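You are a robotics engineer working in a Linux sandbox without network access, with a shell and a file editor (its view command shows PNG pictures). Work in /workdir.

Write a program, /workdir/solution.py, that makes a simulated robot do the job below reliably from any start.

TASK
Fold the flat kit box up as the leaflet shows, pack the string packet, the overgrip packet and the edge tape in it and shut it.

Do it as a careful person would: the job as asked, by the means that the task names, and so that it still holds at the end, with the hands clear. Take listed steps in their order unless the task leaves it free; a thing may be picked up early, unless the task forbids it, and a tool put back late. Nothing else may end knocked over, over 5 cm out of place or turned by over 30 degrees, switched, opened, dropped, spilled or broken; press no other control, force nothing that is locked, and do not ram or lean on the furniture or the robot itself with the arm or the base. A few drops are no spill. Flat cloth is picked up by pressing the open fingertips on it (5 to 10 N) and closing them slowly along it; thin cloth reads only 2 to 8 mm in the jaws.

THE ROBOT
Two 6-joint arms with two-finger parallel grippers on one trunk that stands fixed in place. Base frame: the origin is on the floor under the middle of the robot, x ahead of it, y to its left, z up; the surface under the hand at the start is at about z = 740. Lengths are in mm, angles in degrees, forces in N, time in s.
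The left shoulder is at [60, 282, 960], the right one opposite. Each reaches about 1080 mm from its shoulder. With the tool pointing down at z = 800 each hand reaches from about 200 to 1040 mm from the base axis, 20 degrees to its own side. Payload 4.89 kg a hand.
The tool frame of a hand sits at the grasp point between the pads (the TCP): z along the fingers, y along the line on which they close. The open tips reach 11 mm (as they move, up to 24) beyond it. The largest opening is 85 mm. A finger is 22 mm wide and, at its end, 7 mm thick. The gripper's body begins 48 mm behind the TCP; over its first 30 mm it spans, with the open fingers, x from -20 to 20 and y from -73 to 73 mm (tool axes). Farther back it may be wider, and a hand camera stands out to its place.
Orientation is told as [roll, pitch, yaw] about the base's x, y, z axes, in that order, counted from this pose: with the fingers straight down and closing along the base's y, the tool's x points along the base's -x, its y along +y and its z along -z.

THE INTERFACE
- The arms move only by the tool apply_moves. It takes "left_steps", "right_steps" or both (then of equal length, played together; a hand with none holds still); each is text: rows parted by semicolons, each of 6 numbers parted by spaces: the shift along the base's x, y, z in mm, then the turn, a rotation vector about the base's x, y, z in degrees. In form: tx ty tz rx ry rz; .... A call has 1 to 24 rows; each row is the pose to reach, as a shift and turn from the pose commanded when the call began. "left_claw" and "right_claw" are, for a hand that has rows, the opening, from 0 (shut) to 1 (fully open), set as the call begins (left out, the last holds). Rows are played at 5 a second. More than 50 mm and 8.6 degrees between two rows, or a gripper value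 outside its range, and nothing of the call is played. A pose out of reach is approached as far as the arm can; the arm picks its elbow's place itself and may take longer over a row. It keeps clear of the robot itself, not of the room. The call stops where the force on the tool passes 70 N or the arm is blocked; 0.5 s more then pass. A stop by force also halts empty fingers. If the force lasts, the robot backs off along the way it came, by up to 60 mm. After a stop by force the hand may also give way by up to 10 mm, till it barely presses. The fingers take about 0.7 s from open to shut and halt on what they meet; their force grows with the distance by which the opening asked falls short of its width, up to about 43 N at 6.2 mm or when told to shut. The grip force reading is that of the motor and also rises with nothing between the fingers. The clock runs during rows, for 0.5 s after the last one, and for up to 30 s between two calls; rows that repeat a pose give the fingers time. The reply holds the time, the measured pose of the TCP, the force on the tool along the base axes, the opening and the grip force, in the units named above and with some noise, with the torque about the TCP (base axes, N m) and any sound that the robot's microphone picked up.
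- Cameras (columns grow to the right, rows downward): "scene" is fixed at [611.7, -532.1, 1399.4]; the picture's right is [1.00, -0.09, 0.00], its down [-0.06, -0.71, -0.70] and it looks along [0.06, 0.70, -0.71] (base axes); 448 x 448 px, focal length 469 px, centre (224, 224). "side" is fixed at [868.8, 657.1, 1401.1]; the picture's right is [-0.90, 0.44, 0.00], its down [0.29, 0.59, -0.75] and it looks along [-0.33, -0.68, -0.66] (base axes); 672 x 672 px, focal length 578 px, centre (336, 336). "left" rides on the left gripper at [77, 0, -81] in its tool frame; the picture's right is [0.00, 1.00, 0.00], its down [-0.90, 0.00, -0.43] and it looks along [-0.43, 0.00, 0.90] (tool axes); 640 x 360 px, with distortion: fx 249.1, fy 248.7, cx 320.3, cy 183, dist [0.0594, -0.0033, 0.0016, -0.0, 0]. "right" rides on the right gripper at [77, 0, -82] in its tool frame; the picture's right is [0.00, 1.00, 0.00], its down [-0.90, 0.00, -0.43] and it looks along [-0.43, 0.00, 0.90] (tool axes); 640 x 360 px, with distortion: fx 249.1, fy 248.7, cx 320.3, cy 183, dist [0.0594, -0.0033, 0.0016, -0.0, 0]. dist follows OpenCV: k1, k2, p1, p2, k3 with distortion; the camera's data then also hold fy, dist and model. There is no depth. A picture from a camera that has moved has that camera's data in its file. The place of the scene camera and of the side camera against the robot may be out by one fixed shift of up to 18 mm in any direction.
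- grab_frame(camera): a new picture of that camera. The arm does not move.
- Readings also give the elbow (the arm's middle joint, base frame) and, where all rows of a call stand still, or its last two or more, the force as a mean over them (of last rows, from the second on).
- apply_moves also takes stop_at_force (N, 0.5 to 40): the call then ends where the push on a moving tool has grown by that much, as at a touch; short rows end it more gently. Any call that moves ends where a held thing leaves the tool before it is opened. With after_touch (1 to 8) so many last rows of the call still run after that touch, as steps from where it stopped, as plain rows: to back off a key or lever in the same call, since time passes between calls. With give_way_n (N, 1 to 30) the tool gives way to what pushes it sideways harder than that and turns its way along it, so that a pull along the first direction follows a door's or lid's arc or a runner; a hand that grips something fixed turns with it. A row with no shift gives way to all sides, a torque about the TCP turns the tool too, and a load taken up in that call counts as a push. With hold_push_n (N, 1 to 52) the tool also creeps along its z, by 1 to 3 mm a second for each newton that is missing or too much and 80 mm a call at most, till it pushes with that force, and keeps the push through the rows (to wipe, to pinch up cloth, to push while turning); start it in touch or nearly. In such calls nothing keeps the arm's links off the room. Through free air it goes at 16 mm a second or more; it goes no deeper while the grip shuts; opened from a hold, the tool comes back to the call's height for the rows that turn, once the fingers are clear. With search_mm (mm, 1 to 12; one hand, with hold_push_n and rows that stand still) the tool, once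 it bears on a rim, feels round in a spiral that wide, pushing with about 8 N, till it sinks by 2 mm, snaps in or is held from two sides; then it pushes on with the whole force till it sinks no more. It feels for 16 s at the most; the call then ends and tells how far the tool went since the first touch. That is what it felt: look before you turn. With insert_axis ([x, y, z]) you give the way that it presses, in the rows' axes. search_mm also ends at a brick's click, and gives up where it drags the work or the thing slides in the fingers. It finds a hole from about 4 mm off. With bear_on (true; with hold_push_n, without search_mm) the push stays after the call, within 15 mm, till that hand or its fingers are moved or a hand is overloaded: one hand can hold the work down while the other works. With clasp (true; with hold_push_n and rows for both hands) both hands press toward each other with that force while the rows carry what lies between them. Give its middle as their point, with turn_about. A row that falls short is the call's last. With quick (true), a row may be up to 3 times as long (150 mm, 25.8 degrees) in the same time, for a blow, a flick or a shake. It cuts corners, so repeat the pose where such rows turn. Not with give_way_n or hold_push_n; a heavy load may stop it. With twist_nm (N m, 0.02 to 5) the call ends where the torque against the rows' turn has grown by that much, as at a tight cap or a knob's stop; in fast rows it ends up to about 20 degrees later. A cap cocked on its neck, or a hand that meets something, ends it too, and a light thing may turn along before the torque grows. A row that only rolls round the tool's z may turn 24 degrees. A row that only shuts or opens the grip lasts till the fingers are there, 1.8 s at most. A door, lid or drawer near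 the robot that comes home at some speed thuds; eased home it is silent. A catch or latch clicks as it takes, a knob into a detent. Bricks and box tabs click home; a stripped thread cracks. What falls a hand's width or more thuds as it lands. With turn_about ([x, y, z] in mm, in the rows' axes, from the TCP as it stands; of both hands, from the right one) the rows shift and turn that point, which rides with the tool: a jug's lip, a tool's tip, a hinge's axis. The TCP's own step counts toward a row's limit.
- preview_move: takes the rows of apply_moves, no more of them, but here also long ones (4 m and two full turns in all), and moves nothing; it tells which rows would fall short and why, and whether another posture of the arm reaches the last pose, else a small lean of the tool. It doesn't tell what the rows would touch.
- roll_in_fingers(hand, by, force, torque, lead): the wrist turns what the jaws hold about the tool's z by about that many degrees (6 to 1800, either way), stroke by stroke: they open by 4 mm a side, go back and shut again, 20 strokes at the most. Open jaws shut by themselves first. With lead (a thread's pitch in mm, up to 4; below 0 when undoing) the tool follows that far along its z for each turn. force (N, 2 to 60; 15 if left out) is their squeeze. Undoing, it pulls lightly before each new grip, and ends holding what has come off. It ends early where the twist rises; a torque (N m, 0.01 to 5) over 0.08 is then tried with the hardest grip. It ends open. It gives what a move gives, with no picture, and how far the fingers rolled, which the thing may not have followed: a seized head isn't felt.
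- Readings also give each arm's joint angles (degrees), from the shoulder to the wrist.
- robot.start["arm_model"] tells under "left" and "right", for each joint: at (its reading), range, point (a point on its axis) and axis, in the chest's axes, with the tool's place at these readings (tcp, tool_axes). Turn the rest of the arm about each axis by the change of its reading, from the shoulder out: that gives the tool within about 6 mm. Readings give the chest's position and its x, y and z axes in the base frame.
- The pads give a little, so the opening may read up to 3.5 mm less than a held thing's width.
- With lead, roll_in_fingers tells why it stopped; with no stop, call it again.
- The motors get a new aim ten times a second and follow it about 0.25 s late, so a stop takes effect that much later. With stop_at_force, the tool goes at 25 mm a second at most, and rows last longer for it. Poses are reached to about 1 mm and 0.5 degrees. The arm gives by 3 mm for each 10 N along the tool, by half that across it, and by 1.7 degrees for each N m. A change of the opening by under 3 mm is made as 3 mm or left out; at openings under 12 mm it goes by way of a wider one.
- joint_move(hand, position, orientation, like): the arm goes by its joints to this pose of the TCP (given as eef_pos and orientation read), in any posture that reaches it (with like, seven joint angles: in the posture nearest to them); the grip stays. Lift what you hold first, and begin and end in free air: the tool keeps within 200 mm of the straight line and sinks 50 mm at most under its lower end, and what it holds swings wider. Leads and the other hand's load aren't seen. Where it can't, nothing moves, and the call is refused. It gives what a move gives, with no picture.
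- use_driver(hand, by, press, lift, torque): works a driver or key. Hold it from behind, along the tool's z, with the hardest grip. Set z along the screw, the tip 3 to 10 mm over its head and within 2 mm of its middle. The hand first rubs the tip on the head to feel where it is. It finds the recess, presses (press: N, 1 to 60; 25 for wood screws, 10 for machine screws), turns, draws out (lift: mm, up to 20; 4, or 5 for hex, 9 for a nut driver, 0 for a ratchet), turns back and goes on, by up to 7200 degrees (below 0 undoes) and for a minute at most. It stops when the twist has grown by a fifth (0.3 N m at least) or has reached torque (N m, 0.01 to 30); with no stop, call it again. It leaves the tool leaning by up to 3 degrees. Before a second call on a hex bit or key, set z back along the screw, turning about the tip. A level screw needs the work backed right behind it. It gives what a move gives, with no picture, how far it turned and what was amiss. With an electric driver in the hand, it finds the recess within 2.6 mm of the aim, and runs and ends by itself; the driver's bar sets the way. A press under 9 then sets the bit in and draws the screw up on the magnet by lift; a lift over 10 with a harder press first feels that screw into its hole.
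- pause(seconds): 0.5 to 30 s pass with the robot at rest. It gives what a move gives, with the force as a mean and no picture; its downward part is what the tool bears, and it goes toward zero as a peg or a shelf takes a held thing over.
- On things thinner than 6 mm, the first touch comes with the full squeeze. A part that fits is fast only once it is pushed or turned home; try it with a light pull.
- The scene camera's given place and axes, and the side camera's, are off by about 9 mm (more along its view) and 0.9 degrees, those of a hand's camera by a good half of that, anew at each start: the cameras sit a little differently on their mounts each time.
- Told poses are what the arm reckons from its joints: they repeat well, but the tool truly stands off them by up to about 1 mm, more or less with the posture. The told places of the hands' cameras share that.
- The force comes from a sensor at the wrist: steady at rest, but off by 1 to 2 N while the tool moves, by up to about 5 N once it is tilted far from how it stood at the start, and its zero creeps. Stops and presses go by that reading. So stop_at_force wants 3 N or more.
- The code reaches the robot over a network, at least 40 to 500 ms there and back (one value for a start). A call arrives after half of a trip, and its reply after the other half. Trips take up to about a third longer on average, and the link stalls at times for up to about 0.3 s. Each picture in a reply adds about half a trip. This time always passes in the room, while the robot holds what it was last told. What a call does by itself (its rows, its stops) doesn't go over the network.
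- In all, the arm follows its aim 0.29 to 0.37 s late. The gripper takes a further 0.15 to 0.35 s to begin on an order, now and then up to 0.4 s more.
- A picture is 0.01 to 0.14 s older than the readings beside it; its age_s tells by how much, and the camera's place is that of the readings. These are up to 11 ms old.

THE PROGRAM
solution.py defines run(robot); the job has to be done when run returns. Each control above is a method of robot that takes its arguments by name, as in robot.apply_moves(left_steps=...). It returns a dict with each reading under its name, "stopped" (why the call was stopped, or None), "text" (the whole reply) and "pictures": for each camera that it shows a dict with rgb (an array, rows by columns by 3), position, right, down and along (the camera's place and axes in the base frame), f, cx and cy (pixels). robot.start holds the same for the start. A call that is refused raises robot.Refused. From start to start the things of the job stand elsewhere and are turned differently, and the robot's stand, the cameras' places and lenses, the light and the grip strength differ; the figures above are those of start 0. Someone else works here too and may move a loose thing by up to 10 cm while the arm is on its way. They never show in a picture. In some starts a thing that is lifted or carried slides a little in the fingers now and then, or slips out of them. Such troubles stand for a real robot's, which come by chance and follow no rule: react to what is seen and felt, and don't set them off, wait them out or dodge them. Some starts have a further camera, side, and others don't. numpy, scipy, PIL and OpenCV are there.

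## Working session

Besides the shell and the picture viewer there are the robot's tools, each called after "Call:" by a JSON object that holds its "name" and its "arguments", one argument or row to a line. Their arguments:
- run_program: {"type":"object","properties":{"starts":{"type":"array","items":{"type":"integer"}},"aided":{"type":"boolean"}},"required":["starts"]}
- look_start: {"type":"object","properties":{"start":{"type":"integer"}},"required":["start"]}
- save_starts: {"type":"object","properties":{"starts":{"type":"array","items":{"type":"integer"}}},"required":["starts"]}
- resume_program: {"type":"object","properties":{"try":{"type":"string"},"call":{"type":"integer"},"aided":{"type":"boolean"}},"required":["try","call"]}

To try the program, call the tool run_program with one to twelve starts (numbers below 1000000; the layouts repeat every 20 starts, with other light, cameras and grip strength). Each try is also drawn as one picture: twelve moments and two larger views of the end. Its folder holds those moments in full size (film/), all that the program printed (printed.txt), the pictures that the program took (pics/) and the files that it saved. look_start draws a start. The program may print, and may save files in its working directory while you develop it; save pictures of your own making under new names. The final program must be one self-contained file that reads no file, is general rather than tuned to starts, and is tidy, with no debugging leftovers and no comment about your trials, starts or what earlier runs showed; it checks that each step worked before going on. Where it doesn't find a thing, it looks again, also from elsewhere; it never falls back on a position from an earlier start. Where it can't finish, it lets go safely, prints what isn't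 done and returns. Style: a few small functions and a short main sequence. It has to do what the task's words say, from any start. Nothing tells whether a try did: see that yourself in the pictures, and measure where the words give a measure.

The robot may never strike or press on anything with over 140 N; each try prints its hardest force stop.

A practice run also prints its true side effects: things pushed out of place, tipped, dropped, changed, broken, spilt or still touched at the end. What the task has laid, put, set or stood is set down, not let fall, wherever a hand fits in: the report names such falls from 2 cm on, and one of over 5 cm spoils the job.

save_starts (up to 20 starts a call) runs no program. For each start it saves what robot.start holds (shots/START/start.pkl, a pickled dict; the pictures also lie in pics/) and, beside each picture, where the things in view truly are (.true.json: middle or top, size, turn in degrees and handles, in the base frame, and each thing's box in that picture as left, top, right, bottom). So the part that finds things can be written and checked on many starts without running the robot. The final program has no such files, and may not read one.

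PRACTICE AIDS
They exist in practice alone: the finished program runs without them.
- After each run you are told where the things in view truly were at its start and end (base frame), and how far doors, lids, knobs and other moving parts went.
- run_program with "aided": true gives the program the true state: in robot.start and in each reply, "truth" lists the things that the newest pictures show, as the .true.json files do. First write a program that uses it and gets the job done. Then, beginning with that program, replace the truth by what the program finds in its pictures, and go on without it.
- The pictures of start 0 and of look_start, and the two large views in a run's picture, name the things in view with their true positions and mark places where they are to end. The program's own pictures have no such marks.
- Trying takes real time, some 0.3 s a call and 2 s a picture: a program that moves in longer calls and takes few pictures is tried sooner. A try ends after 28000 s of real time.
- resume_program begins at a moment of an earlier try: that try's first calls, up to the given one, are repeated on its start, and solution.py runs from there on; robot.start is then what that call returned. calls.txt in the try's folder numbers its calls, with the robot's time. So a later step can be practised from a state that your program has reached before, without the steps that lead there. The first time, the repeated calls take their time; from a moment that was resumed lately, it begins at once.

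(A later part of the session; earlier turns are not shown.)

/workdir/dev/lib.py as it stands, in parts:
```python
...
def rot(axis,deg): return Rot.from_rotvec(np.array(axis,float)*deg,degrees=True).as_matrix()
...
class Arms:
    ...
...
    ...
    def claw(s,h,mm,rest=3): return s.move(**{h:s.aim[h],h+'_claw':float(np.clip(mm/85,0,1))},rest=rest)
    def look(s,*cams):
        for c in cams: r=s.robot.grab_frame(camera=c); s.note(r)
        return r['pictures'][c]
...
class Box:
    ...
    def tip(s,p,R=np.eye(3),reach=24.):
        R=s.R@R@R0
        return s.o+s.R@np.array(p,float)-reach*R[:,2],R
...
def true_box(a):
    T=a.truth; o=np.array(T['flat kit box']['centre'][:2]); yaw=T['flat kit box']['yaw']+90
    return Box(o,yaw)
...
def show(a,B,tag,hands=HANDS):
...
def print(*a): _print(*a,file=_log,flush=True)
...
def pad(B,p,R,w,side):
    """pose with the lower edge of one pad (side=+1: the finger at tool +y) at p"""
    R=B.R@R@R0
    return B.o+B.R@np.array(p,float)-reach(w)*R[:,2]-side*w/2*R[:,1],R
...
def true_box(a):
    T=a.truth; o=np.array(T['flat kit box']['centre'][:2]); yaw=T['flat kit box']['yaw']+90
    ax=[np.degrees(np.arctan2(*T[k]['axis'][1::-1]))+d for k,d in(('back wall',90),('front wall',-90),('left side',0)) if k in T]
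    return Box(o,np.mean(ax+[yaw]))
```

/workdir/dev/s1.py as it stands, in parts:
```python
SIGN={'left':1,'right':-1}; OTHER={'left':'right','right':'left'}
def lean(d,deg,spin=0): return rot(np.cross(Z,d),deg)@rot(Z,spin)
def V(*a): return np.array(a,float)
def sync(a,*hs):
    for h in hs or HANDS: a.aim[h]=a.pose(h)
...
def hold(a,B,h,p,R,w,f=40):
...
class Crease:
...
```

```bash
cd /workdir; ./lg
```

```text
runs/012_start0
[559. 109. 740.] -9.807730965277877
edge r 85.6 meas 89.5 z -0.6 t257 l (-131.2 0.3 -2.1) F(-10.6 -0.6 2.8) | LS=77.3 RS=77.1 LFE=88.1 RFE=90.1 LBE=87.8 RBE=84.1 [559.0, 107.0, 741.0] -100.0 
lift 15 Fr 9.3 Ft -0.8 t260 l (-127.3 0.5 17.1) F(-9.1 -0.9 1.4) | FW=5.8 WT=8.4 IW=7.9 
lift 28 Fr 9.5 Ft -2.5 t262 l (-118.9 0.4 32.7) F(-9.4 -0.5 2.0) | FW=11.9 WT=15.3 IW=13.9 [560.0, 107.0, 741.0] -100.0 
lift 45 Fr 0.5 Ft -0.5 t264 l (-100.8 0.4 50.1) F(-0.5 0.2 -0.2) | FW=-0 WT=3.9 IW=-1.5 
Traceback (most recent call last):
  File "solution.py", line 184, in run
    front1(a,B)
    ~~~~~~^^^^^
  File "solution.py", line 168, in front1
    lift_edge(a,h,C,89.5,spin,N=11,upto=45,sag=3)
    ~~~~~~~~~^^^^^^^^^^^^^^^^^^^^^^^^^^^^^^^^^^^^
  File "solution.py", line 129, in lift_edge
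    if F@er<3: raise Exception('slipped')
               ^^^^^^^^^^^^^^^^^^^^^^^^^^
Exception: slipped
```

```bash
cd /workdir
cat > dev/s2.py <<'EOF'
def dirn(t): return V(-np.cos(np.radians(t)),0,np.sin(np.radians(t)))
def chain(t1,phi,r,n=0,split=0.5):
    return V(-69,0,1.5)+43*dirn(t1)+6.7*dirn(t1+phi*split)+r*dirn(t1+phi)+n*dirn(t1+phi-90)
def front1(a,B,h='left'):
    s=SIGN[h]; o=OTHER[h]; spin=-s*90
    a.move(**{h:B.tip((-160,s*60,110))})
    hold(a,B,o,(25,-s*20,3),lean(-s*Y,28,s*90),50,35)
    C=Crease(B,(-114.5,0,1.5),-X)
    lift_edge(a,h,C,44,spin,N=13,upto=70,sag=0.01)
    w=55
    def under(t1,phi,tilt): return C.pad(chain(t1,phi,28,1.5),tilt,spin,w)
    a.move(**{h:[C.pad(V(-165,0,5),10,spin,w),C.pad(V(-150,0,5),10,spin,w)]},step=8,rest=1); show(a,B,'under',[h])
    for t1,phi in((10,38),(25,45),(45,48),(65,48),(85,48)):
        a.move(**{h:under(t1,phi,20)},step=6,rest=1); show(a,B,'up %d'%t1,[h])
    a.move(**{h:[under(65,38,20),under(42,22,20),C.pad(V(-140,0,60),20,spin,w),C.pad(V(-150,0,100),20,spin,w)]},step=10,rest=1); sync(a,h); show(a,B,'free',[h])
    a.look('side')
def front2(a,B,h='left'):
    s=SIGN[h]; o=OTHER[h]; spin=-s*90
    def inner(t1,phi,w,r=31,off=0):
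        D=t1+phi; lam=np.interp(D,[70,145,180,225,270],[35,30,20,8,0])
        R=lean(-X,lam,spin); y=lean(-X,lam)@X; z=-lean(-X,lam)@Z; n=dirn(D-90)
        p=chain(t1,phi,r,1.5+off)
        if -n@y>0: p=p+4*n-3*y+4*z
        return pad(B,p,R,w,np.sign((rot(Z,spin)@Y)@X))
    a.move(**{h:inner(42,22,44,off=12),h+'_claw':44/85},step=20,rest=1); sync(a,h)
    for t1,phi in((45,27),(65,42),(80,52),(88,62),(89,75),(90,90)):
        a.move(**{h:inner(t1,phi,44)},step=5,rest=1); show(a,B,'roll %d %d'%(t1,phi),[h])
    a.look('side')
    for phi,w in((110,40),(125,36),(140,31),(152,25),(163,19),(172,14)):
        a.move(**{h:inner(90,phi,w),h+'_claw':w/85},step=3,rest=2); show(a,B,'roll %d w%.1f f%.1f'%(phi,a.last[h+'_width'],a.last[h+'_finger_force']),[h])
    a.move(**{h:B.tip((-65.7,0,12),rot(Z,spin)),h+'_claw':0},step=3,rest=3); show(a,B,'sq w%.1f f%.1f'%(a.last[h+'_width'],a.last[h+'_finger_force']),[h]); print(a.last['text'][:300])
    a.look('side',h)
    a.claw(h,30); show(a,B,'open',[h]); a.look('side')
EOF
cat > dev/e5.py <<'EOF'
def run(robot):
    a=Arms(robot); a.look('side'); B=true_box(a); print(B.o,B.yaw)
    front1(a,B); front2(a,B)
EOF
./mk s1 s2 e5
```

```text
(no output)
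```

Call:
{"name": "resume_program", "arguments": {
  "try": "runs/011_start0",
  "call": 96,
  "aided": true
}}

```text
start 0: the program ran to its end; ended at 318 s after 43 calls; force stops 0; side effects: kit box is still touched; kit box roll is still touched; picture: runs/013_start0/film.png
truly, at the start (base frame, mm): flat kit box middle [560.0, 107.0, 741.0], turned -99.0 degrees; string packet middle [609.0, 364.0, 748.0], turned -127.0 degrees; flat kit box inside top [562.0, 107.0, 743.0], turned -99.0 degrees; overgrip packet middle [600.0, -195.0, 749.0], turned -121.0 degrees; edge tape middle [686.0, -179.0, 749.0], turned -91.0 degrees; flat kit box left side middle [580.0, 224.0, 741.0], turned to 0.0 degrees (shut 90.0, open 0.0); flat kit box left back ear middle [669.0, 209.0, 741.0], turned to 0.0 degrees (shut 90.0, open 0.0); flat kit box left front ear middle [488.0, 239.0, 741.0], turned to -0.0 degrees (shut 90.0, open 0.0); flat kit box left lid wing middle [755.0, 185.0, 741.0], turned to 0.0 degrees (shut 90.0, open 0.0); flat kit box back wall middle [650.0, 92.0, 741.0], turned to -0.0 degrees (shut 90.0, open 0.0); flat kit box front wall middle [471.0, 122.0, 741.0], turned to -0.0 degrees (shut 90.0, open 0.0); flat kit box wall top middle [446.0, 126.0, 741.0], turned to -0.0 degrees (shut 90.0, open 0.0); flat kit box right side middle [541.0, -9.0, 741.0], turned to 0.0 degrees (shut 90.0, open 0.0); flat kit box lid middle [734.0, 78.0, 741.0], turned to 0.0 degrees (shut 90.0, open 0.0); flat kit box right back ear middle [630.0, -24.0, 741.0], turned to 0.0 degrees (shut 90.0, open 0.0); flat kit box inner wall middle [422.0, 130.0, 741.0], turned to 0.0 degrees (shut 90.0, open 0.0)
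truly, at the end (base frame, mm): flat kit box middle [562.0, 109.0, 741.0], turned -100.0 degrees; string packet middle [609.0, 364.0, 748.0], turned -127.0 degrees; flat kit box inside top [564.0, 108.0, 743.0], turned -100.0 degrees; overgrip packet middle [600.0, -195.0, 749.0], turned -121.0 degrees; edge tape middle [686.0, -179.0, 749.0], turned -91.0 degrees; flat kit box wall top middle [481.0, 122.0, 786.0], turned to 6.7 degrees (shut 90.0, open 0.0); flat kit box front wall middle [488.0, 121.0, 762.0], turned to 72.9 degrees (shut 90.0, open 0.0); flat kit box inner wall middle [482.0, 122.0, 810.0], turned to 15.6 degrees (shut 90.0, open 0.0); flat kit box right back ear middle [614.0, 21.0, 768.0], turned to 89.5 degrees (shut 90.0, open 0.0); flat kit box right side middle [545.0, 9.0, 763.0], turned to 77.1 degrees (shut 90.0, open 0.0); flat kit box left front ear middle [509.0, 193.0, 768.0], turned to 88.2 degrees (shut 90.0, open 0.0); flat kit box right front ear middle [485.0, 46.0, 768.0], turned to 90.0 degrees (shut 90.0, open 0.0); flat kit box back wall middle [652.0, 93.0, 741.0], turned to 0.3 degrees (shut 90.0, open 0.0); flat kit box left back ear middle [641.0, 174.0, 768.0], turned to 87.8 degrees (shut 90.0, open 0.0); flat kit box left side middle [579.0, 208.0, 763.0], turned to 77.3 degrees (shut 90.0, open 0.0); flat kit box lid middle [736.0, 79.0, 742.0], turned to -0.1 degrees (shut 90.0, open 0.0)
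truly, parts that move: flat kit box left side turns from 90 (shut) to 0 (open) degrees: 0 at the start, 0 to 77.4 on the way, 77.3 at the end; flat kit box left back ear turns from 90 (shut) to 0 (open) degrees: 0 at the start, 0 to 87.8 on the way, 87.8 at the end; flat kit box left front ear turns from 90 (shut) to 0 (open) degrees: -0 at the start, -0 to 89.9 on the way, 88.2 at the end; flat kit box left lid wing turns from 90 (shut) to 0 (open) degrees: 0 at the start, 0 to 0 on the way, 0 at the end; flat kit box back wall turns from 90 (shut) to 0 (open) degrees: -0 at the start, -0 to 0.3 on the way, 0.3 at the end; flat kit box front wall turns from 90 (shut) to 0 (open) degrees: -0 at the start, -0.1 to 90.4 on the way, 72.9 at the end; flat kit box wall top turns from 90 (shut) to 0 (open) degrees: -0 at the start, -1.1 to 24.3 on the way, 6.7 at the end; flat kit box right side turns from 90 (shut) to 0 (open) degrees: 0 at the start, 0 to 77.2 on the way, 77.1 at the end
```

```bash
cd /workdir; ./lg
```

```text
runs/013_start0
[559. 109. 740.] -9.807730965277877
edge r 39.9 meas 43.6 z -0.6 t257 l (-130.6 0.1 -2.1) F(-11.4 -0.5 2.9) | LS=77.3 RS=77.1 LFE=88.1 RFE=90.1 LBE=87.8 RBE=89.5 [560.0, 109.0, 741.0] -100.0 
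lift 15 Fr 9.1 Ft -1.8 t260 l (-130.2 -0.0 5.2) F(-9.0 2.1 0.2) | FW=2.7 WT=3.2 IW=2.9 
lift 28 Fr 11.2 Ft -4.2 t262 l (-127.2 -0.1 11.1) F(-11.6 1.8 1.2) | WT=8.1 IW=7.7 [561.0, 108.0, 741.0] -100.0 
lift 70 Fr 12.1 Ft -6.6 t264 l (-107.3 -0.1 27.4) F(-10.0 0.3 8.7) | FW=-0.1 WT=24.3 IW=40.3 [562.0, 108.0, 741.0] -100.0 
let go t267 l (-123.5 -0.7 36.6) F(0.9 0.1 -0.3) | WT=7 IW=15.9 
under t270 l (-124.0 0.4 5.2) F(-6.2 0.2 1.5) |  
up 10 t272 l (-109.8 0.5 37.2) F(-0.7 -0.2 -2.4) | FW=11.2 WT=15 IW=25.3 
up 25 t274 l (-96.7 0.5 55.2) F(-1.8 -0.1 -2.3) | FW=22.4 WT=17.7 IW=28.9 
up 45 t276 l (-74.9 0.1 71.5) F(-1.6 -0.8 -1.3) | FW=41.3 WT=19.4 IW=31 
up 65 t279 l (-51.0 0.5 79.4) F(-2.5 -1.4 0.8) | FW=59.6 IW=32.2 
up 85 t281 l (-25.6 0.5 78.5) F(-1.3 -0.9 2.3) | FW=79.4 
free t285 l (-122.4 0.1 105.3) F(0.8 0.3 -1.5) | FW=38.6 WT=9.6 IW=18 [562.0, 109.0, 741.0] -100.0 
roll 45 27 t290 l (-134.5 0.2 45.3) F(-1.7 -1.2 1.1) | FW=25.7 WT=11.8 IW=22.6 
roll 65 42 t293 l (-101.0 0.2 58.5) F(0.9 -0.3 -0.3) | FW=38 WT=9.1 IW=17.6 
roll 80 52 t295 l (-75.4 0.3 57.7) F(-1.7 0.1 0.1) | FW=55.1 WT=10 
roll 88 62 t297 l (-61.9 0.7 51.9) F(-2.6 -0.3 0.9) | FW=70.1 
roll 89 75 t299 l (-55.8 0.3 47.1) F(-2.9 0.3 0.5) | FW=76.6 
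roll 90 90 t300 l (-53.4 0.2 40.2) F(-3.0 0.3 0.2) | FW=78 
roll 110 w40.9 f2.7 t303 l (-52.8 0.2 31.7) F(-3.7 0.2 1.6) | FW=79.2 
roll 125 w36.3 f1.9 t305 l (-54.4 0.1 25.8) F(-3.6 0.2 1.2) |  
roll 140 w31.6 f1.2 t306 l (-57.1 0.4 20.6) F(-1.8 -1.0 0.4) |  
roll 152 w24.8 f1.5 t308 l (-58.9 0.4 17.7) F(-2.7 0.2 1.5) | FW=81.8 
roll 163 w19.5 f2.1 t310 l (-60.9 -0.1 17.1) F(-1.9 0.7 6.6) | FW=83.9 WT=7.3 IW=16 
roll 172 w15.2 f2.9 t311 l (-62.3 0.3 17.1) F(-3.1 1.8 9.5) | FW=85.5 WT=5.5 IW=14.8 
sq w2.8 f37.8 t313 l (-66.4 0.0 18.1) F(-9.1 0.9 21.5) | LFE=89.9 FW=90.4 WT=-1 IW=6.3 
time_s: 313.1
left_eef_pos: [493.8, 120.3, 782.1]
left_orientation: [-0.5, 0.0, -99.6]
left_ft_force: [-8.8, 2.4, 21.5]
left_mean force: [-7.52, 3.63, 19.84]
left_ft_torque: [0.63, 0.3, 0.14]
left_width: 2.8
left_finger_force: 37.8
left_joint angles: [19.8, 25.7, 0.0, 118.6, 143.8, 89.9, -79.8]
left
open t318 l (-66.5 -0.2 18.4) F(-0.6 0.5 -1.1) | LFE=88.2 FW=72.9 WT=6.7 IW=15.6 
```

```bash
cd /workdir; ls; cat mk lg; wc -l dev/*.py; cat dev/lib.py
```

```text
dev
lg
mk
pics
runs
shots
solution.py
start0
tools.py
#!/bin/bash
cd /workdir; cat dev/lib.py $(for e in "$@"; do echo dev/$e.py; done) > solution.py
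#!/bin/bash
cd /workdir; d=$(ls -d runs/* | tail -${1:-1} | head -1); echo $d; cat $(find $d -name log.txt); cat $d/printed.txt | tail -15
   24 dev/e1.py
   12 dev/e2.py
   37 dev/e3.py
    7 dev/e4.py
    3 dev/e5.py
   79 dev/lib.py
   79 dev/s1.py
   33 dev/s2.py
  274 total
import numpy as np
from scipy.spatial.transform import Rotation as Rot
R0=np.diag([-1.,1,-1]); HANDS=('left','right'); TABLE=740.
def ori(rpy): return Rot.from_euler('xyz',rpy,degrees=True).as_matrix()@R0
def rot(axis,deg): return Rot.from_rotvec(np.array(axis,float)*deg,degrees=True).as_matrix()
X,Y,Z=np.eye(3)
def between(a,b,t):
    rv=Rot.from_matrix(b[1]@a[1].T).as_rotvec()
    return a[0]+(b[0]-a[0])*t, Rot.from_rotvec(rv*t).as_matrix()@a[1]
def gap(a,b): return np.linalg.norm(b[0]-a[0]), np.degrees(Rot.from_matrix(b[1]@a[1].T).magnitude())
class Arms:
    def __init__(s,robot):
        s.robot=robot; s.last=robot.start; s.truth={}; s.note(robot.start)
        s.aim={h:s.pose(h) for h in HANDS}
    def note(s,r):
        for t in r.get('truth') or []: s.truth[t['name'].replace('flat kit box ','')]=dict(t,t=s.last['time_s'])
    def pose(s,h): return np.array(s.last[h+'_eef_pos']),ori(s.last[h+'_orientation'])
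    def force(s,h): return np.array(s.last[h+'_ft_force'])
    def move(s,left=None,right=None,step=40,turn=8,rest=0,carry=False,**kw):
        paths={h:(p if isinstance(p,list) else [p]) for h,p in(('left',left),('right',right)) if p is not None}
        n=max(map(len,paths.values())); rows={h:[] for h in paths}; at=dict(s.aim)
        for i in range(n):
            to={h:p[min(i,len(p)-1)] for h,p in paths.items()}
            k=int(max(1,*[np.ceil(max(gap(at[h],to[h])[0]/step,gap(at[h],to[h])[1]/turn)-1e-6) for h in paths]))
            for h in paths: rows[h]+=[between(at[h],to[h],j/k) for j in range(1,k+1)]
            at.update(to)
        for h in rows: rows[h]+=[rows[h][-1]]*rest
        for i in range(0,len(next(iter(rows.values()))),24):
            args={h+'_steps':';'.join(' '.join('%.2f'%v for v in np.r_[p-s.aim[h][0],Rot.from_matrix(R@s.aim[h][1].T).as_rotvec(degrees=True)]) for p,R in rows[h][i:i+24]) for h in rows}
            s.last=r=s.robot.apply_moves(**args,**kw); s.note(r)
            if r['stopped']:
                if 'stop_at_force' not in kw and 'left the tool' not in r['stopped']: print('STOP',r['stopped'])
                for h in HANDS: s.aim[h]=s.pose(h)
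                if 'left the tool' in r['stopped'] and not carry: return s.move(**{h:p[-1] for h,p in paths.items()},step=step,turn=turn,rest=rest)
                return r['stopped']
            for h in rows: s.aim[h]=rows[h][i:i+24][-1]
    def shift(s,h,d,**kw): return s.move(**{h:(s.aim[h][0]+np.array(d,float),s.aim[h][1])},**kw)
    def claw(s,h,mm,rest=3): return s.move(**{h:s.aim[h],h+'_claw':float(np.clip(mm/85,0,1))},rest=rest)
    def look(s,*cams):
        for c in cams: r=s.robot.grab_frame(camera=c); s.note(r)
        return r['pictures'][c]
    def pause(s,t): s.last=s.robot.pause(seconds=t); s.note(s.last)
class Box:
    def __init__(s,o,yaw): s.o=np.array([o[0],o[1],TABLE]); s.R=rot(Z,yaw); s.yaw=yaw
    def tip(s,p,R=np.eye(3),reach=24.):
        R=s.R@R@R0
        return s.o+s.R@np.array(p,float)-reach*R[:,2],R
    def local(s,pose,reach=24.): return s.R.T@(pose[0]+reach*pose[1][:,2]-s.o)
def true_box(a):
    T=a.truth; o=np.array(T['flat kit box']['centre'][:2]); yaw=T['flat kit box']['yaw']+90
    return Box(o,yaw)
SH={'left side':'LS','right side':'RS','left front ear':'LFE','right front ear':'RFE','left back ear':'LBE','right back ear':'RBE','front wall':'FW','wall top':'WT','inner wall':'IW','back wall':'BW','lid':'LID','left lid wing':'LW','right lid wing':'RW','lid flap':'FL'}
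PREV={}
def show(a,B,tag,hands=HANDS):
    t=a.last['time_s']; f=lambda v:'('+' '.join('%.1f'%x for x in v)+')'
    s=' '.join('%s %s F%s'%(h[0],f(B.local(a.pose(h))),f(B.R.T@a.force(h))) for h in hands)
    ang=' '.join('%s=%g'%(v,a.truth[k]['now']) for k,v in SH.items() if k in a.truth and a.truth[k]['t']>=t-0.01 and abs(a.truth[k]['now']-PREV.get(k,0))>0.9)
    PREV.update({k:a.truth[k]['now'] for k,v in SH.items() if ' '+v+'=' in ' '+ang})
    b=a.truth.get('flat kit box',{})
    snd=[l for l in a.last['text'].split('\n') if 'sound' in l or 'heard' in l]
    bs='%s %s %s'%(b.get('centre'),b.get('yaw'),b.get('tilt') or '')
    print('%s t%.0f %s | %s %s'%(tag,t,s,ang,bs if bs!=PREV.get('box') else ''),*snd); PREV['box']=bs
_log=open('log.txt','w')
_print=print
def print(*a): _print(*a,file=_log,flush=True)
def reach(w): return float(np.interp(w,[0,10,20,35,50,65,75,85],[24,24.2,24,22.9,20.7,17.5,14.6,10.9]))
def pad(B,p,R,w,side):
    """pose with the lower edge of one pad (side=+1: the finger at tool +y) at p"""
    R=B.R@R@R0
    return B.o+B.R@np.array(p,float)-reach(w)*R[:,2]-side*w/2*R[:,1],R
def press(a,h,f=15):
    a.shift(h,(0,0,-20),step=2,stop_at_force=3); a.shift(h,(0,0,-0.3*f),rest=2)
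def bear(a,h,f=20):
    a.move(**{h:a.aim[h]},rest=5,hold_push_n=f,bear_on=True,insert_axis=[0,0,-1]); print(a.last['text'].split('time_s')[0], a.last['stopped'])
    a.aim[h]=a.pose(h)
def true_box(a):
    T=a.truth; o=np.array(T['flat kit box']['centre'][:2]); yaw=T['flat kit box']['yaw']+90
    ax=[np.degrees(np.arctan2(*T[k]['axis'][1::-1]))+d for k,d in(('back wall',90),('front wall',-90),('left side',0)) if k in T]
    return Box(o,np.mean(ax+[yaw]))
```

```bash
cd /workdir; cat dev/s1.py; echo ------; cat dev/s2.py; echo -----; cat dev/e4.py; echo ----; cat dev/e5.py; cat tools.py; ls runs
```

```text
SIGN={'left':1,'right':-1}; OTHER={'left':'right','right':'left'}
def lean(d,deg,spin=0): return rot(np.cross(Z,d),deg)@rot(Z,spin)
def V(*a): return np.array(a,float)
def sync(a,*hs):
    for h in hs or HANDS: a.aim[h]=a.pose(h)
def touch(a,h,depth=20): return a.shift(h,(0,0,-depth),step=2,stop_at_force=3)
def hold(a,B,h,p,R,w,f=40):
    up=B.tip(V(*p[:2],75),R,reach(w))
    a.move(**{h:up,h+'_claw':w/85},rest=1); sync(a,h)
    a.move(**{h:B.tip(V(*p[:2],p[2]+9),R,reach(w))},step=20,rest=1)
    touch(a,h)
    kw=dict(hold_push_n=f,bear_on=True,insert_axis=[0,0,-1])
    a.move(**{h:a.aim[h]},rest=5,**kw); 
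    F=a.force(h)*[1,1,0]
    a.shift(h,F*0.17,rest=3,**kw); sync(a,h)
def unhold(a,h,up=75):
    a.shift(h,(0,0,20),step=7,rest=1); sync(a,h); a.shift(h,(0,0,up-20))
class Crease:
    def __init__(s,B,p,e): s.B=B; s.p=V(*p); s.e=V(*e)
    def dirs(s,deg):
        t=np.radians(deg); return np.cos(t)*s.e+np.sin(t)*Z, -np.sin(t)*s.e+np.cos(t)*Z
    def at(s,deg,r,n=0): er,et=s.dirs(deg); return s.p+r*er+n*et
    def pad(s,p,tilt,spin,w):
        side=np.sign((rot(Z,spin)@Y)@s.e)
        return pad(s.B,p,lean(s.e,tilt,spin),w,side)
def lift_edge(a,h,C,L,spin,N=13,upto=60,w=55,T=6,sag=0):
    B=C.B
    def go(p,tilt=T,**kw): return a.move(**{h:C.pad(p,tilt,spin,w)},**kw)
    def where():
        o=C.pad(V(0,0,0),T,spin,w)[0]; return B.R.T@(a.pose(h)[0]-o)
    go(C.at(0,L+4,70),**{h+'_claw':w/85},rest=1); sync(a,h)
    go(C.at(0,L+4,4),step=20,rest=2); sync(a,h); F0=a.force(h)
    n=-1.8; r=L+4
    for i in range(4):
        go(C.at(0,r,n),step=3,rest=2); F=B.R.T@(a.force(h)-F0)
        if F[2]>1.5 or where()[2]<-1.2: break
        n-=0.7
    r=L-3
    for i in range(6):
        go(C.at(0,r,n),step=2.5,rest=2); F=B.R.T@(a.force(h)-F0)
        if F@C.e>N-2: break
        r-=min(3,(N-F@C.e)/3)
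    show(a,B,'edge r %.1f meas %.1f z %.1f'%(r,(where()-C.p)@C.e,where()[2]),[h])
    th0=0
    for th in (15,28,upto) if sag else (15,35,upto):
        a.move(**{h:[C.pad(C.at(t,r-sag*min(1,t/25)**1.5,n),T-t*0.3,spin,w) for t in np.linspace(th0,th,6)[1:]]},rest=2); th0=th
        F=B.R.T@(a.force(h)-F0); er,et=C.dirs(th)
        r+=np.clip((F@er-N)*0.3,-1.5,1.5)
        if th==upto or F@er<7 or sag: show(a,B,'lift %d Fr %.1f Ft %.1f'%(th,F@er,F@et),[h])
        if F@er<3: raise Exception('slipped')
    a.move(**{h:[C.pad(C.at(upto,r+6,n),T-th*0.3,spin,w),C.pad(C.at(upto-25,L+8),T,spin,w)]},step=5,rest=1); sync(a,h); show(a,B,'let go',[h])
def side(a,B,h):
    s=SIGN[h]; o=OTHER[h]
    hold(a,B,o,(0,-s*35,3),lean(-s*Y,20,s*90),50)
    C=Crease(B,(0,s*96.5,1.5),s*Y)
    lift_edge(a,h,C,43,0)
    def tip(p,t): return B.tip(p,lean(C.e,t))
    a.move(**{h:tip(C.at(0,58,30),20),h+'_claw':0},rest=2)
    a.move(**{h:[tip(C.at(0,54,5),20)]+[tip(C.at(t,35,-6),20) for t in(30,45,60,75,90,105,120,135,148,157)]},step=7,rest=2); show(a,B,'over',[h])
    a.move(**{h:[tip(C.at(t,35,-6),20) for t in(140,120,100,80,65)]+[tip(C.at(60,70),20)]},step=12,rest=2); show(a,B,'rel',[h])
    a.shift(h,(0,0,30)); unhold(a,o)
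def ears(a,B,h):
    s=SIGN[h]; o=OTHER[h]
    a.move(**{h:B.tip((0,s*150,90))})
    hold(a,B,o,(0,-s*25,3),lean(-s*Y,22,s*90),40,20)
    R=np.eye(3)
    for d in (-1,1):
        def fin(deg,z=7,r=39,off=0):
            c,n=np.cos(np.radians(deg)),np.sin(np.radians(deg)); k=11*abs(n)+6*abs(c)+1.5+off
            return B.tip((d*(65.8+r*c+k*n),s*(96.5-r*n+k*c),z),R)
        a.move(**{h:fin(-25,70,off=6),h+'_claw':0},rest=1); sync(a,h)
        a.move(**{h:fin(-25,7,off=6)},step=15)
        for ds in ((0,15,30),(45,60,75,90),(105,120,135,150),(160,168)):
            a.move(**{h:[fin(t) for t in ds]},step=6,rest=1); show(a,B,'ear %d'%ds[-1],[h])
        a.move(**{h:[fin(t) for t in (150,125,100,80,62)]+[fin(62,70)]},step=14,rest=1); show(a,B,'ear free',[h])
    R=lean(s*Y,15)
    a.move(**{h:[B.tip((0,s*130,70),R),B.tip((0,s*130,30),R)]},step=25)
    a.move(**{h:[B.tip((0,s*103,30),R),B.tip((0,s*125,30),R),B.tip((0,s*130,80),R)]},step=10); show(a,B,'side set',[h])
    unhold(a,o)
------
def dirn(t): return V(-np.cos(np.radians(t)),0,np.sin(np.radians(t)))
def chain(t1,phi,r,n=0,split=0.5):
    return V(-69,0,1.5)+43*dirn(t1)+6.7*dirn(t1+phi*split)+r*dirn(t1+phi)+n*dirn(t1+phi-90)
def front1(a,B,h='left'):
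    s=SIGN[h]; o=OTHER[h]; spin=-s*90
    a.move(**{h:B.tip((-160,s*60,110))})
    hold(a,B,o,(25,-s*20,3),lean(-s*Y,28,s*90),50,35)
    C=Crease(B,(-114.5,0,1.5),-X)
    lift_edge(a,h,C,44,spin,N=13,upto=70,sag=0.01)
    w=55
    def under(t1,phi,tilt): return C.pad(chain(t1,phi,28,1.5),tilt,spin,w)
    a.move(**{h:[C.pad(V(-165,0,5),10,spin,w),C.pad(V(-150,0,5),10,spin,w)]},step=8,rest=1); show(a,B,'under',[h])
    for t1,phi in((10,38),(25,45),(45,48),(65,48),(85,48)):
        a.move(**{h:under(t1,phi,20)},step=6,rest=1); show(a,B,'up %d'%t1,[h])
    a.move(**{h:[under(65,38,20),under(42,22,20),C.pad(V(-140,0,60),20,spin,w),C.pad(V(-150,0,100),20,spin,w)]},step=10,rest=1); sync(a,h); show(a,B,'free',[h])
    a.look('side')
def front2(a,B,h='left'):
    s=SIGN[h]; o=OTHER[h]; spin=-s*90
    def inner(t1,phi,w,r=31,off=0):
        D=t1+phi; lam=np.interp(D,[70,145,180,225,270],[35,30,20,8,0])
        R=lean(-X,lam,spin); y=lean(-X,lam)@X; z=-lean(-X,lam)@Z; n=dirn(D-90)
        p=chain(t1,phi,r,1.5+off)
        if -n@y>0: p=p+4*n-3*y+4*z
        return pad(B,p,R,w,np.sign((rot(Z,spin)@Y)@X))
    a.move(**{h:inner(42,22,44,off=12),h+'_claw':44/85},step=20,rest=1); sync(a,h)
    for t1,phi in((45,27),(65,42),(80,52),(88,62),(89,75),(90,90)):
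        a.move(**{h:inner(t1,phi,44)},step=5,rest=1); show(a,B,'roll %d %d'%(t1,phi),[h])
    a.look('side')
    for phi,w in((110,40),(125,36),(140,31),(152,25),(163,19),(172,14)):
        a.move(**{h:inner(90,phi,w),h+'_claw':w/85},step=3,rest=2); show(a,B,'roll %d w%.1f f%.1f'%(phi,a.last[h+'_width'],a.last[h+'_finger_force']),[h])
    a.move(**{h:B.tip((-65.7,0,12),rot(Z,spin)),h+'_claw':0},step=3,rest=3); show(a,B,'sq w%.1f f%.1f'%(a.last[h+'_width'],a.last[h+'_finger_force']),[h]); print(a.last['text'][:300])
    a.look('side',h)
    a.claw(h,30); show(a,B,'open',[h]); a.look('side')
-----
def run(robot):
    a=Arms(robot); B=Box((560,107),-9.4)
    a.look('side')
    side(a,B,'left'); side(a,B,'right'); a.look('side')
    ears(a,B,'left'); ears(a,B,'right'); a.look('side')
    B=Box(a.truth['flat kit box']['centre'],-9.4)
    front1(a,B)
----
def run(robot):
    a=Arms(robot); a.look('side'); B=true_box(a); print(B.o,B.yaw)
    front1(a,B); front2(a,B)
import json, glob, numpy as np, cv2
from PIL import Image
def load(png):
    c=json.load(open(png[:-4]+'.json')); c['rgb']=np.array(Image.open(png).convert('RGB')); return c
def project(c,P):
    P=np.asarray(P,float); d=P-np.array(c['position'])
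    z=d@np.array(c['along']); x=d@np.array(c['right'])/z; y=d@np.array(c['down'])/z
    if 'dist' in c:
        k1,k2,p1,p2,k3=c['dist']; r2=x*x+y*y; k=1+k1*r2+k2*r2**2+k3*r2**3
        x,y=x*k+2*p1*x*y+p2*(r2+2*x*x), y*k+p1*(r2+2*y*y)+2*p2*x*y
    return np.stack([c['cx']+c['f']*x,c['cy']+c.get('fy',c['f'])*y],-1)
def rect(c,o,yaw,ur,vr,s=2,z=743):
    """image x = v (to the box's right), image y = -u"""
    a=np.radians(yaw); eu=np.array([np.cos(a),np.sin(a),0]); ev=np.array([-np.sin(a),np.cos(a),0])
    u=np.arange(ur[1],ur[0],-1/s); v=np.arange(vr[1],vr[0],-1/s)
    P=np.array([o[0],o[1],z])+u[:,None,None]*eu+v[None,:,None]*ev
    m=project(c,P).astype('float32')
    return cv2.remap(c['rgb'],m[...,0],m[...,1],cv2.INTER_CUBIC)
def sheet(files,out,cols=2,size=None,rot=False):
    ims=[Image.open(f).convert('RGB') for f in files]
    if rot: ims=[i.rotate(180) for i in ims]
    size=size or ims[0].size
    ims=[np.array(i.resize(size,Image.LANCZOS)) for i in ims]
    while len(ims)%cols: ims.append(ims[0]*0)
    Image.fromarray(np.vstack([np.hstack(ims[i:i+cols]) for i in range(0,len(ims),cols)])).save(out)
002_start0
003_start0
004_start0
005_start0
006_start0
007_start0
008_start0
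009_start0
010_start0
011_start0
012_start0
013_start0
```

```bash
cd /workdir; ./lg; ls runs/013_start0 runs/013_start0/* start0/pics | head -80; tail -50 runs/013_start0/calls.txt | cut -c1-150; cat shots/0/pics/*side*.true.json | head -150
```

```text
runs/013_start0
[559. 109. 740.] -9.807730965277877
edge r 39.9 meas 43.6 z -0.6 t257 l (-130.6 0.1 -2.1) F(-11.4 -0.5 2.9) | LS=77.3 RS=77.1 LFE=88.1 RFE=90.1 LBE=87.8 RBE=89.5 [560.0, 109.0, 741.0] -100.0 
lift 15 Fr 9.1 Ft -1.8 t260 l (-130.2 -0.0 5.2) F(-9.0 2.1 0.2) | FW=2.7 WT=3.2 IW=2.9 
lift 28 Fr 11.2 Ft -4.2 t262 l (-127.2 -0.1 11.1) F(-11.6 1.8 1.2) | WT=8.1 IW=7.7 [561.0, 108.0, 741.0] -100.0 
lift 70 Fr 12.1 Ft -6.6 t264 l (-107.3 -0.1 27.4) F(-10.0 0.3 8.7) | FW=-0.1 WT=24.3 IW=40.3 [562.0, 108.0, 741.0] -100.0 
let go t267 l (-123.5 -0.7 36.6) F(0.9 0.1 -0.3) | WT=7 IW=15.9 
under t270 l (-124.0 0.4 5.2) F(-6.2 0.2 1.5) |  
up 10 t272 l (-109.8 0.5 37.2) F(-0.7 -0.2 -2.4) | FW=11.2 WT=15 IW=25.3 
up 25 t274 l (-96.7 0.5 55.2) F(-1.8 -0.1 -2.3) | FW=22.4 WT=17.7 IW=28.9 
up 45 t276 l (-74.9 0.1 71.5) F(-1.6 -0.8 -1.3) | FW=41.3 WT=19.4 IW=31 
up 65 t279 l (-51.0 0.5 79.4) F(-2.5 -1.4 0.8) | FW=59.6 IW=32.2 
up 85 t281 l (-25.6 0.5 78.5) F(-1.3 -0.9 2.3) | FW=79.4 
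free t285 l (-122.4 0.1 105.3) F(0.8 0.3 -1.5) | FW=38.6 WT=9.6 IW=18 [562.0, 109.0, 741.0] -100.0 
roll 45 27 t290 l (-134.5 0.2 45.3) F(-1.7 -1.2 1.1) | FW=25.7 WT=11.8 IW=22.6 
roll 65 42 t293 l (-101.0 0.2 58.5) F(0.9 -0.3 -0.3) | FW=38 WT=9.1 IW=17.6 
roll 80 52 t295 l (-75.4 0.3 57.7) F(-1.7 0.1 0.1) | FW=55.1 WT=10 
roll 88 62 t297 l (-61.9 0.7 51.9) F(-2.6 -0.3 0.9) | FW=70.1 
roll 89 75 t299 l (-55.8 0.3 47.1) F(-2.9 0.3 0.5) | FW=76.6 
roll 90 90 t300 l (-53.4 0.2 40.2) F(-3.0 0.3 0.2) | FW=78 
roll 110 w40.9 f2.7 t303 l (-52.8 0.2 31.7) F(-3.7 0.2 1.6) | FW=79.2 
roll 125 w36.3 f1.9 t305 l (-54.4 0.1 25.8) F(-3.6 0.2 1.2) |  
roll 140 w31.6 f1.2 t306 l (-57.1 0.4 20.6) F(-1.8 -1.0 0.4) |  
roll 152 w24.8 f1.5 t308 l (-58.9 0.4 17.7) F(-2.7 0.2 1.5) | FW=81.8 
roll 163 w19.5 f2.1 t310 l (-60.9 -0.1 17.1) F(-1.9 0.7 6.6) | FW=83.9 WT=7.3 IW=16 
roll 172 w15.2 f2.9 t311 l (-62.3 0.3 17.1) F(-3.1 1.8 9.5) | FW=85.5 WT=5.5 IW=14.8 
sq w2.8 f37.8 t313 l (-66.4 0.0 18.1) F(-9.1 0.9 21.5) | LFE=89.9 FW=90.4 WT=-1 IW=6.3 
time_s: 313.1
left_eef_pos: [493.8, 120.3, 782.1]
left_orientation: [-0.5, 0.0, -99.6]
left_ft_force: [-8.8, 2.4, 21.5]
left_mean force: [-7.52, 3.63, 19.84]
left_ft_torque: [0.63, 0.3, 0.14]
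left_width: 2.8
left_finger_force: 37.8
left_joint angles: [19.8, 25.7, 0.0, 118.6, 143.8, 89.9, -79.8]
left
open t318 l (-66.5 -0.2 18.4) F(-0.6 0.5 -1.1) | LFE=88.2 FW=72.9 WT=6.7 IW=15.6 
runs/013_start0/calls.txt
runs/013_start0/film.png
runs/013_start0/log.txt
runs/013_start0/printed.txt
runs/013_start0/solution.py

runs/013_start0:
calls.txt
film
film.png
log.txt
pics
printed.txt
solution.py

runs/013_start0/film:
00_230s.png
01_244s.png
02_244s.png
03_257s.png
04_257s.png
05_272s.png
06_272s.png
07_288s.png
08_288s.png
09_305s.png
10_305s.png
11_318s.png

runs/013_start0/pics:
128_side.json
128_side.png
129_side.json
129_side.png
155_side.json
155_side.png
164_side.json
164_side.png
173_side.json
173_side.png
174_left.json
174_left.png
176_side.json
176_side.png

start0/pics:
000_left.json
000_left.png
000_right.json
000_right.png
000_scene.json
000_scene.png
000_side.json
000_side.png
90 216.9 s apply_moves
91 220.9 s apply_moves
92 223.3 s apply_moves
93 226.7 s apply_moves
94 228.5 s apply_moves
95 229.8 s apply_moves
96 230.1 s grab_frame
97 230.6 s grab_frame
98 234.1 s apply_moves
99 237.6 s apply_moves
100 239.6 s apply_moves
101 241.2 s apply_moves
102 244.1 s apply_moves
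103 245.9 s apply_moves
104 249.5 s apply_moves
105 251.8 s apply_moves
106 253.8 s apply_moves
107 255.7 s apply_moves
108 257.3 s apply_moves
109 259.7 s apply_moves
110 262.1 s apply_moves
111 264.5 s apply_moves
112 267.2 s apply_moves
113 269.8 s apply_moves
114 272.2 s apply_moves
115 274.3 s apply_moves
116 276.5 s apply_moves
117 278.7 s apply_moves
118 281.0 s apply_moves
119 285.4 s apply_moves
120 285.7 s grab_frame
121 287.8 s apply_moves
122 289.9 s apply_moves
123 292.6 s apply_moves
124 295.0 s apply_moves
125 297.0 s apply_moves
126 298.6 s apply_moves
127 300.3 s apply_moves
128 300.6 s grab_frame
129 302.7 s apply_moves
130 304.6 s apply_moves
131 306.3 s apply_moves
132 308.1 s apply_moves
133 309.7 s apply_moves
134 311.3 s apply_moves
135 313.1 s apply_moves
136 313.4 s grab_frame
137 314.0 s grab_frame
138 317.6 s apply_moves
139 317.9 s grab_frame
{"time_s": 0.0, "things": [{"name": "flat kit box", "centre": [560.0, 107.0, 741.0], "size": [193.0, 138.0, 3.0], "yaw": -99.0, "tilt": 0, "foot_top_z": [740.0, 743.0], "box": [301, 336, 425, 441]}, {"name": "string packet", "centre": [609.0, 364.0, 748.0], "size": [52.0, 85.0, 17.0], "yaw": -127.0, "tilt": 0, "foot_top_z": [740.0, 757.0], "box": [386, 500, 460, 556]}, {"name": "flat kit box inside", "top": [562.0, 107.0, 743.0], "size": [166.0, 101.0], "yaw": -99.0}, {"name": "overgrip packet", "centre": [600.0, -195.0, 749.0], "size": [46.0, 70.0, 19.0], "yaw": -121.0, "tilt": 0, "foot_top_z": [740.0, 759.0], "box": [244, 273, 285, 297]}, {"name": "edge tape", "centre": [686.0, -179.0, 749.0], "size": [51.0, 51.0, 18.0], "yaw": -91.0, "tilt": 0, "foot_top_z": [740.0, 758.0], "box": [209, 290, 238, 314]}, {"name": "flat kit box left side", "centre": [580.0, 224.0, 741.0], "moves": "turns", "axis": [0.99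, -0.16, 0.0], "pivot": [576.0, 202.0, 741.0], "now": 0.0, "shut_open": [90.0, 0.0], "box": [336, 419, 436, 465]}, {"name": "flat kit box left back ear", "centre": [669.0, 209.0, 741.0], "handles": [[685.0, 197.0, 741.0]], "moves": "turns", "axis": [-0.16, -0.99, 0.0], "pivot": [645.0, 214.0, 741.0], "now": 0.0, "shut_open": [90.0, 0.0], "box": [303, 442, 345, 469]}, {"name": "flat kit box left front ear", "centre": [488.0, 239.0, 741.0], "handles": [[466.0, 233.0, 741.0]], "moves": "turns", "axis": [0.16, 0.99, 0.0], "pivot": [515.0, 235.0, 741.0], "now": -0.0, "shut_open": [90.0, 0.0], "box": [424, 412, 467, 441]}, {"name": "flat kit box left lid wing", "centre": [755.0, 185.0, 741.0], "handles": [[766.0, 194.0, 741.0]], "moves": "turns", "axis": [0.99, -0.16, 0.0], "pivot": [749.0, 169.0, 741.0], "now": 0.0, "shut_open": [90.0, 0.0], "box": [218, 446, 300, 486]}, {"name": "flat kit box back wall", "centre": [650.0, 92.0, 741.0], "moves": "turns", "axis": [-0.16, -0.99, 0.0], "pivot": [629.0, 96.0, 741.0], "now": -0.0, "shut_open": [90.0, 0.0], "box": [275, 352, 335, 449]}, {"name": "flat kit box front wall", "centre": [471.0, 122.0, 741.0], "moves": "turns", "axis": [0.16, 0.99, 0.0], "pivot": [492.0, 118.0, 741.0], "now": -0.0, "shut_open": [90.0, 0.0], "box": [380, 330, 453, 419]}, {"name": "flat kit box wall top", "centre": [446.0, 126.0, 741.0], "moves": "turns", "axis": [0.16, 0.99, 0.0], "pivot": [450.0, 125.0, 741.0], "now": -0.0, "shut_open": [90.0, 0.0], "box": [404, 331, 455, 411]}, {"name": "flat kit box right side", "centre": [541.0, -9.0, 741.0], "moves": "turns", "axis": [-0.99, 0.16, 0.0], "pivot": [545.0, 12.0, 741.0], "now": 0.0, "shut_open": [90.0, 0.0], "box": [296, 321, 377, 352]}, {"name": "flat kit box lid", "centre": [734.0, 78.0, 741.0], "moves":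 "turns", "axis": [-0.16, -0.99, 0.0], "pivot": [671.0, 89.0, 741.0], "now": 0.0, "shut_open": [90.0, 0.0], "box": [196, 359, 304, 469]}, {"name": "flat kit box right back ear", "centre": [630.0, -24.0, 741.0], "handles": [[649.0, -23.0, 741.0]], "moves": "turns", "axis": [-0.16, -0.99, 0.0], "pivot": [606.0, -21.0, 741.0], "now": 0.0, "shut_open": [90.0, 0.0], "box": [269, 336, 302, 358]}, {"name": "flat kit box inner wall", "centre": [422.0, 130.0, 741.0], "handles": [[409.0, 132.0, 741.0]], "moves": "turns", "axis": [0.16, 0.99, 0.0], "pivot": [443.0, 127.0, 741.0], "now": 0.0, "shut_open": [90.0, 0.0], "box": [407, 328, 479, 410]}]}
```

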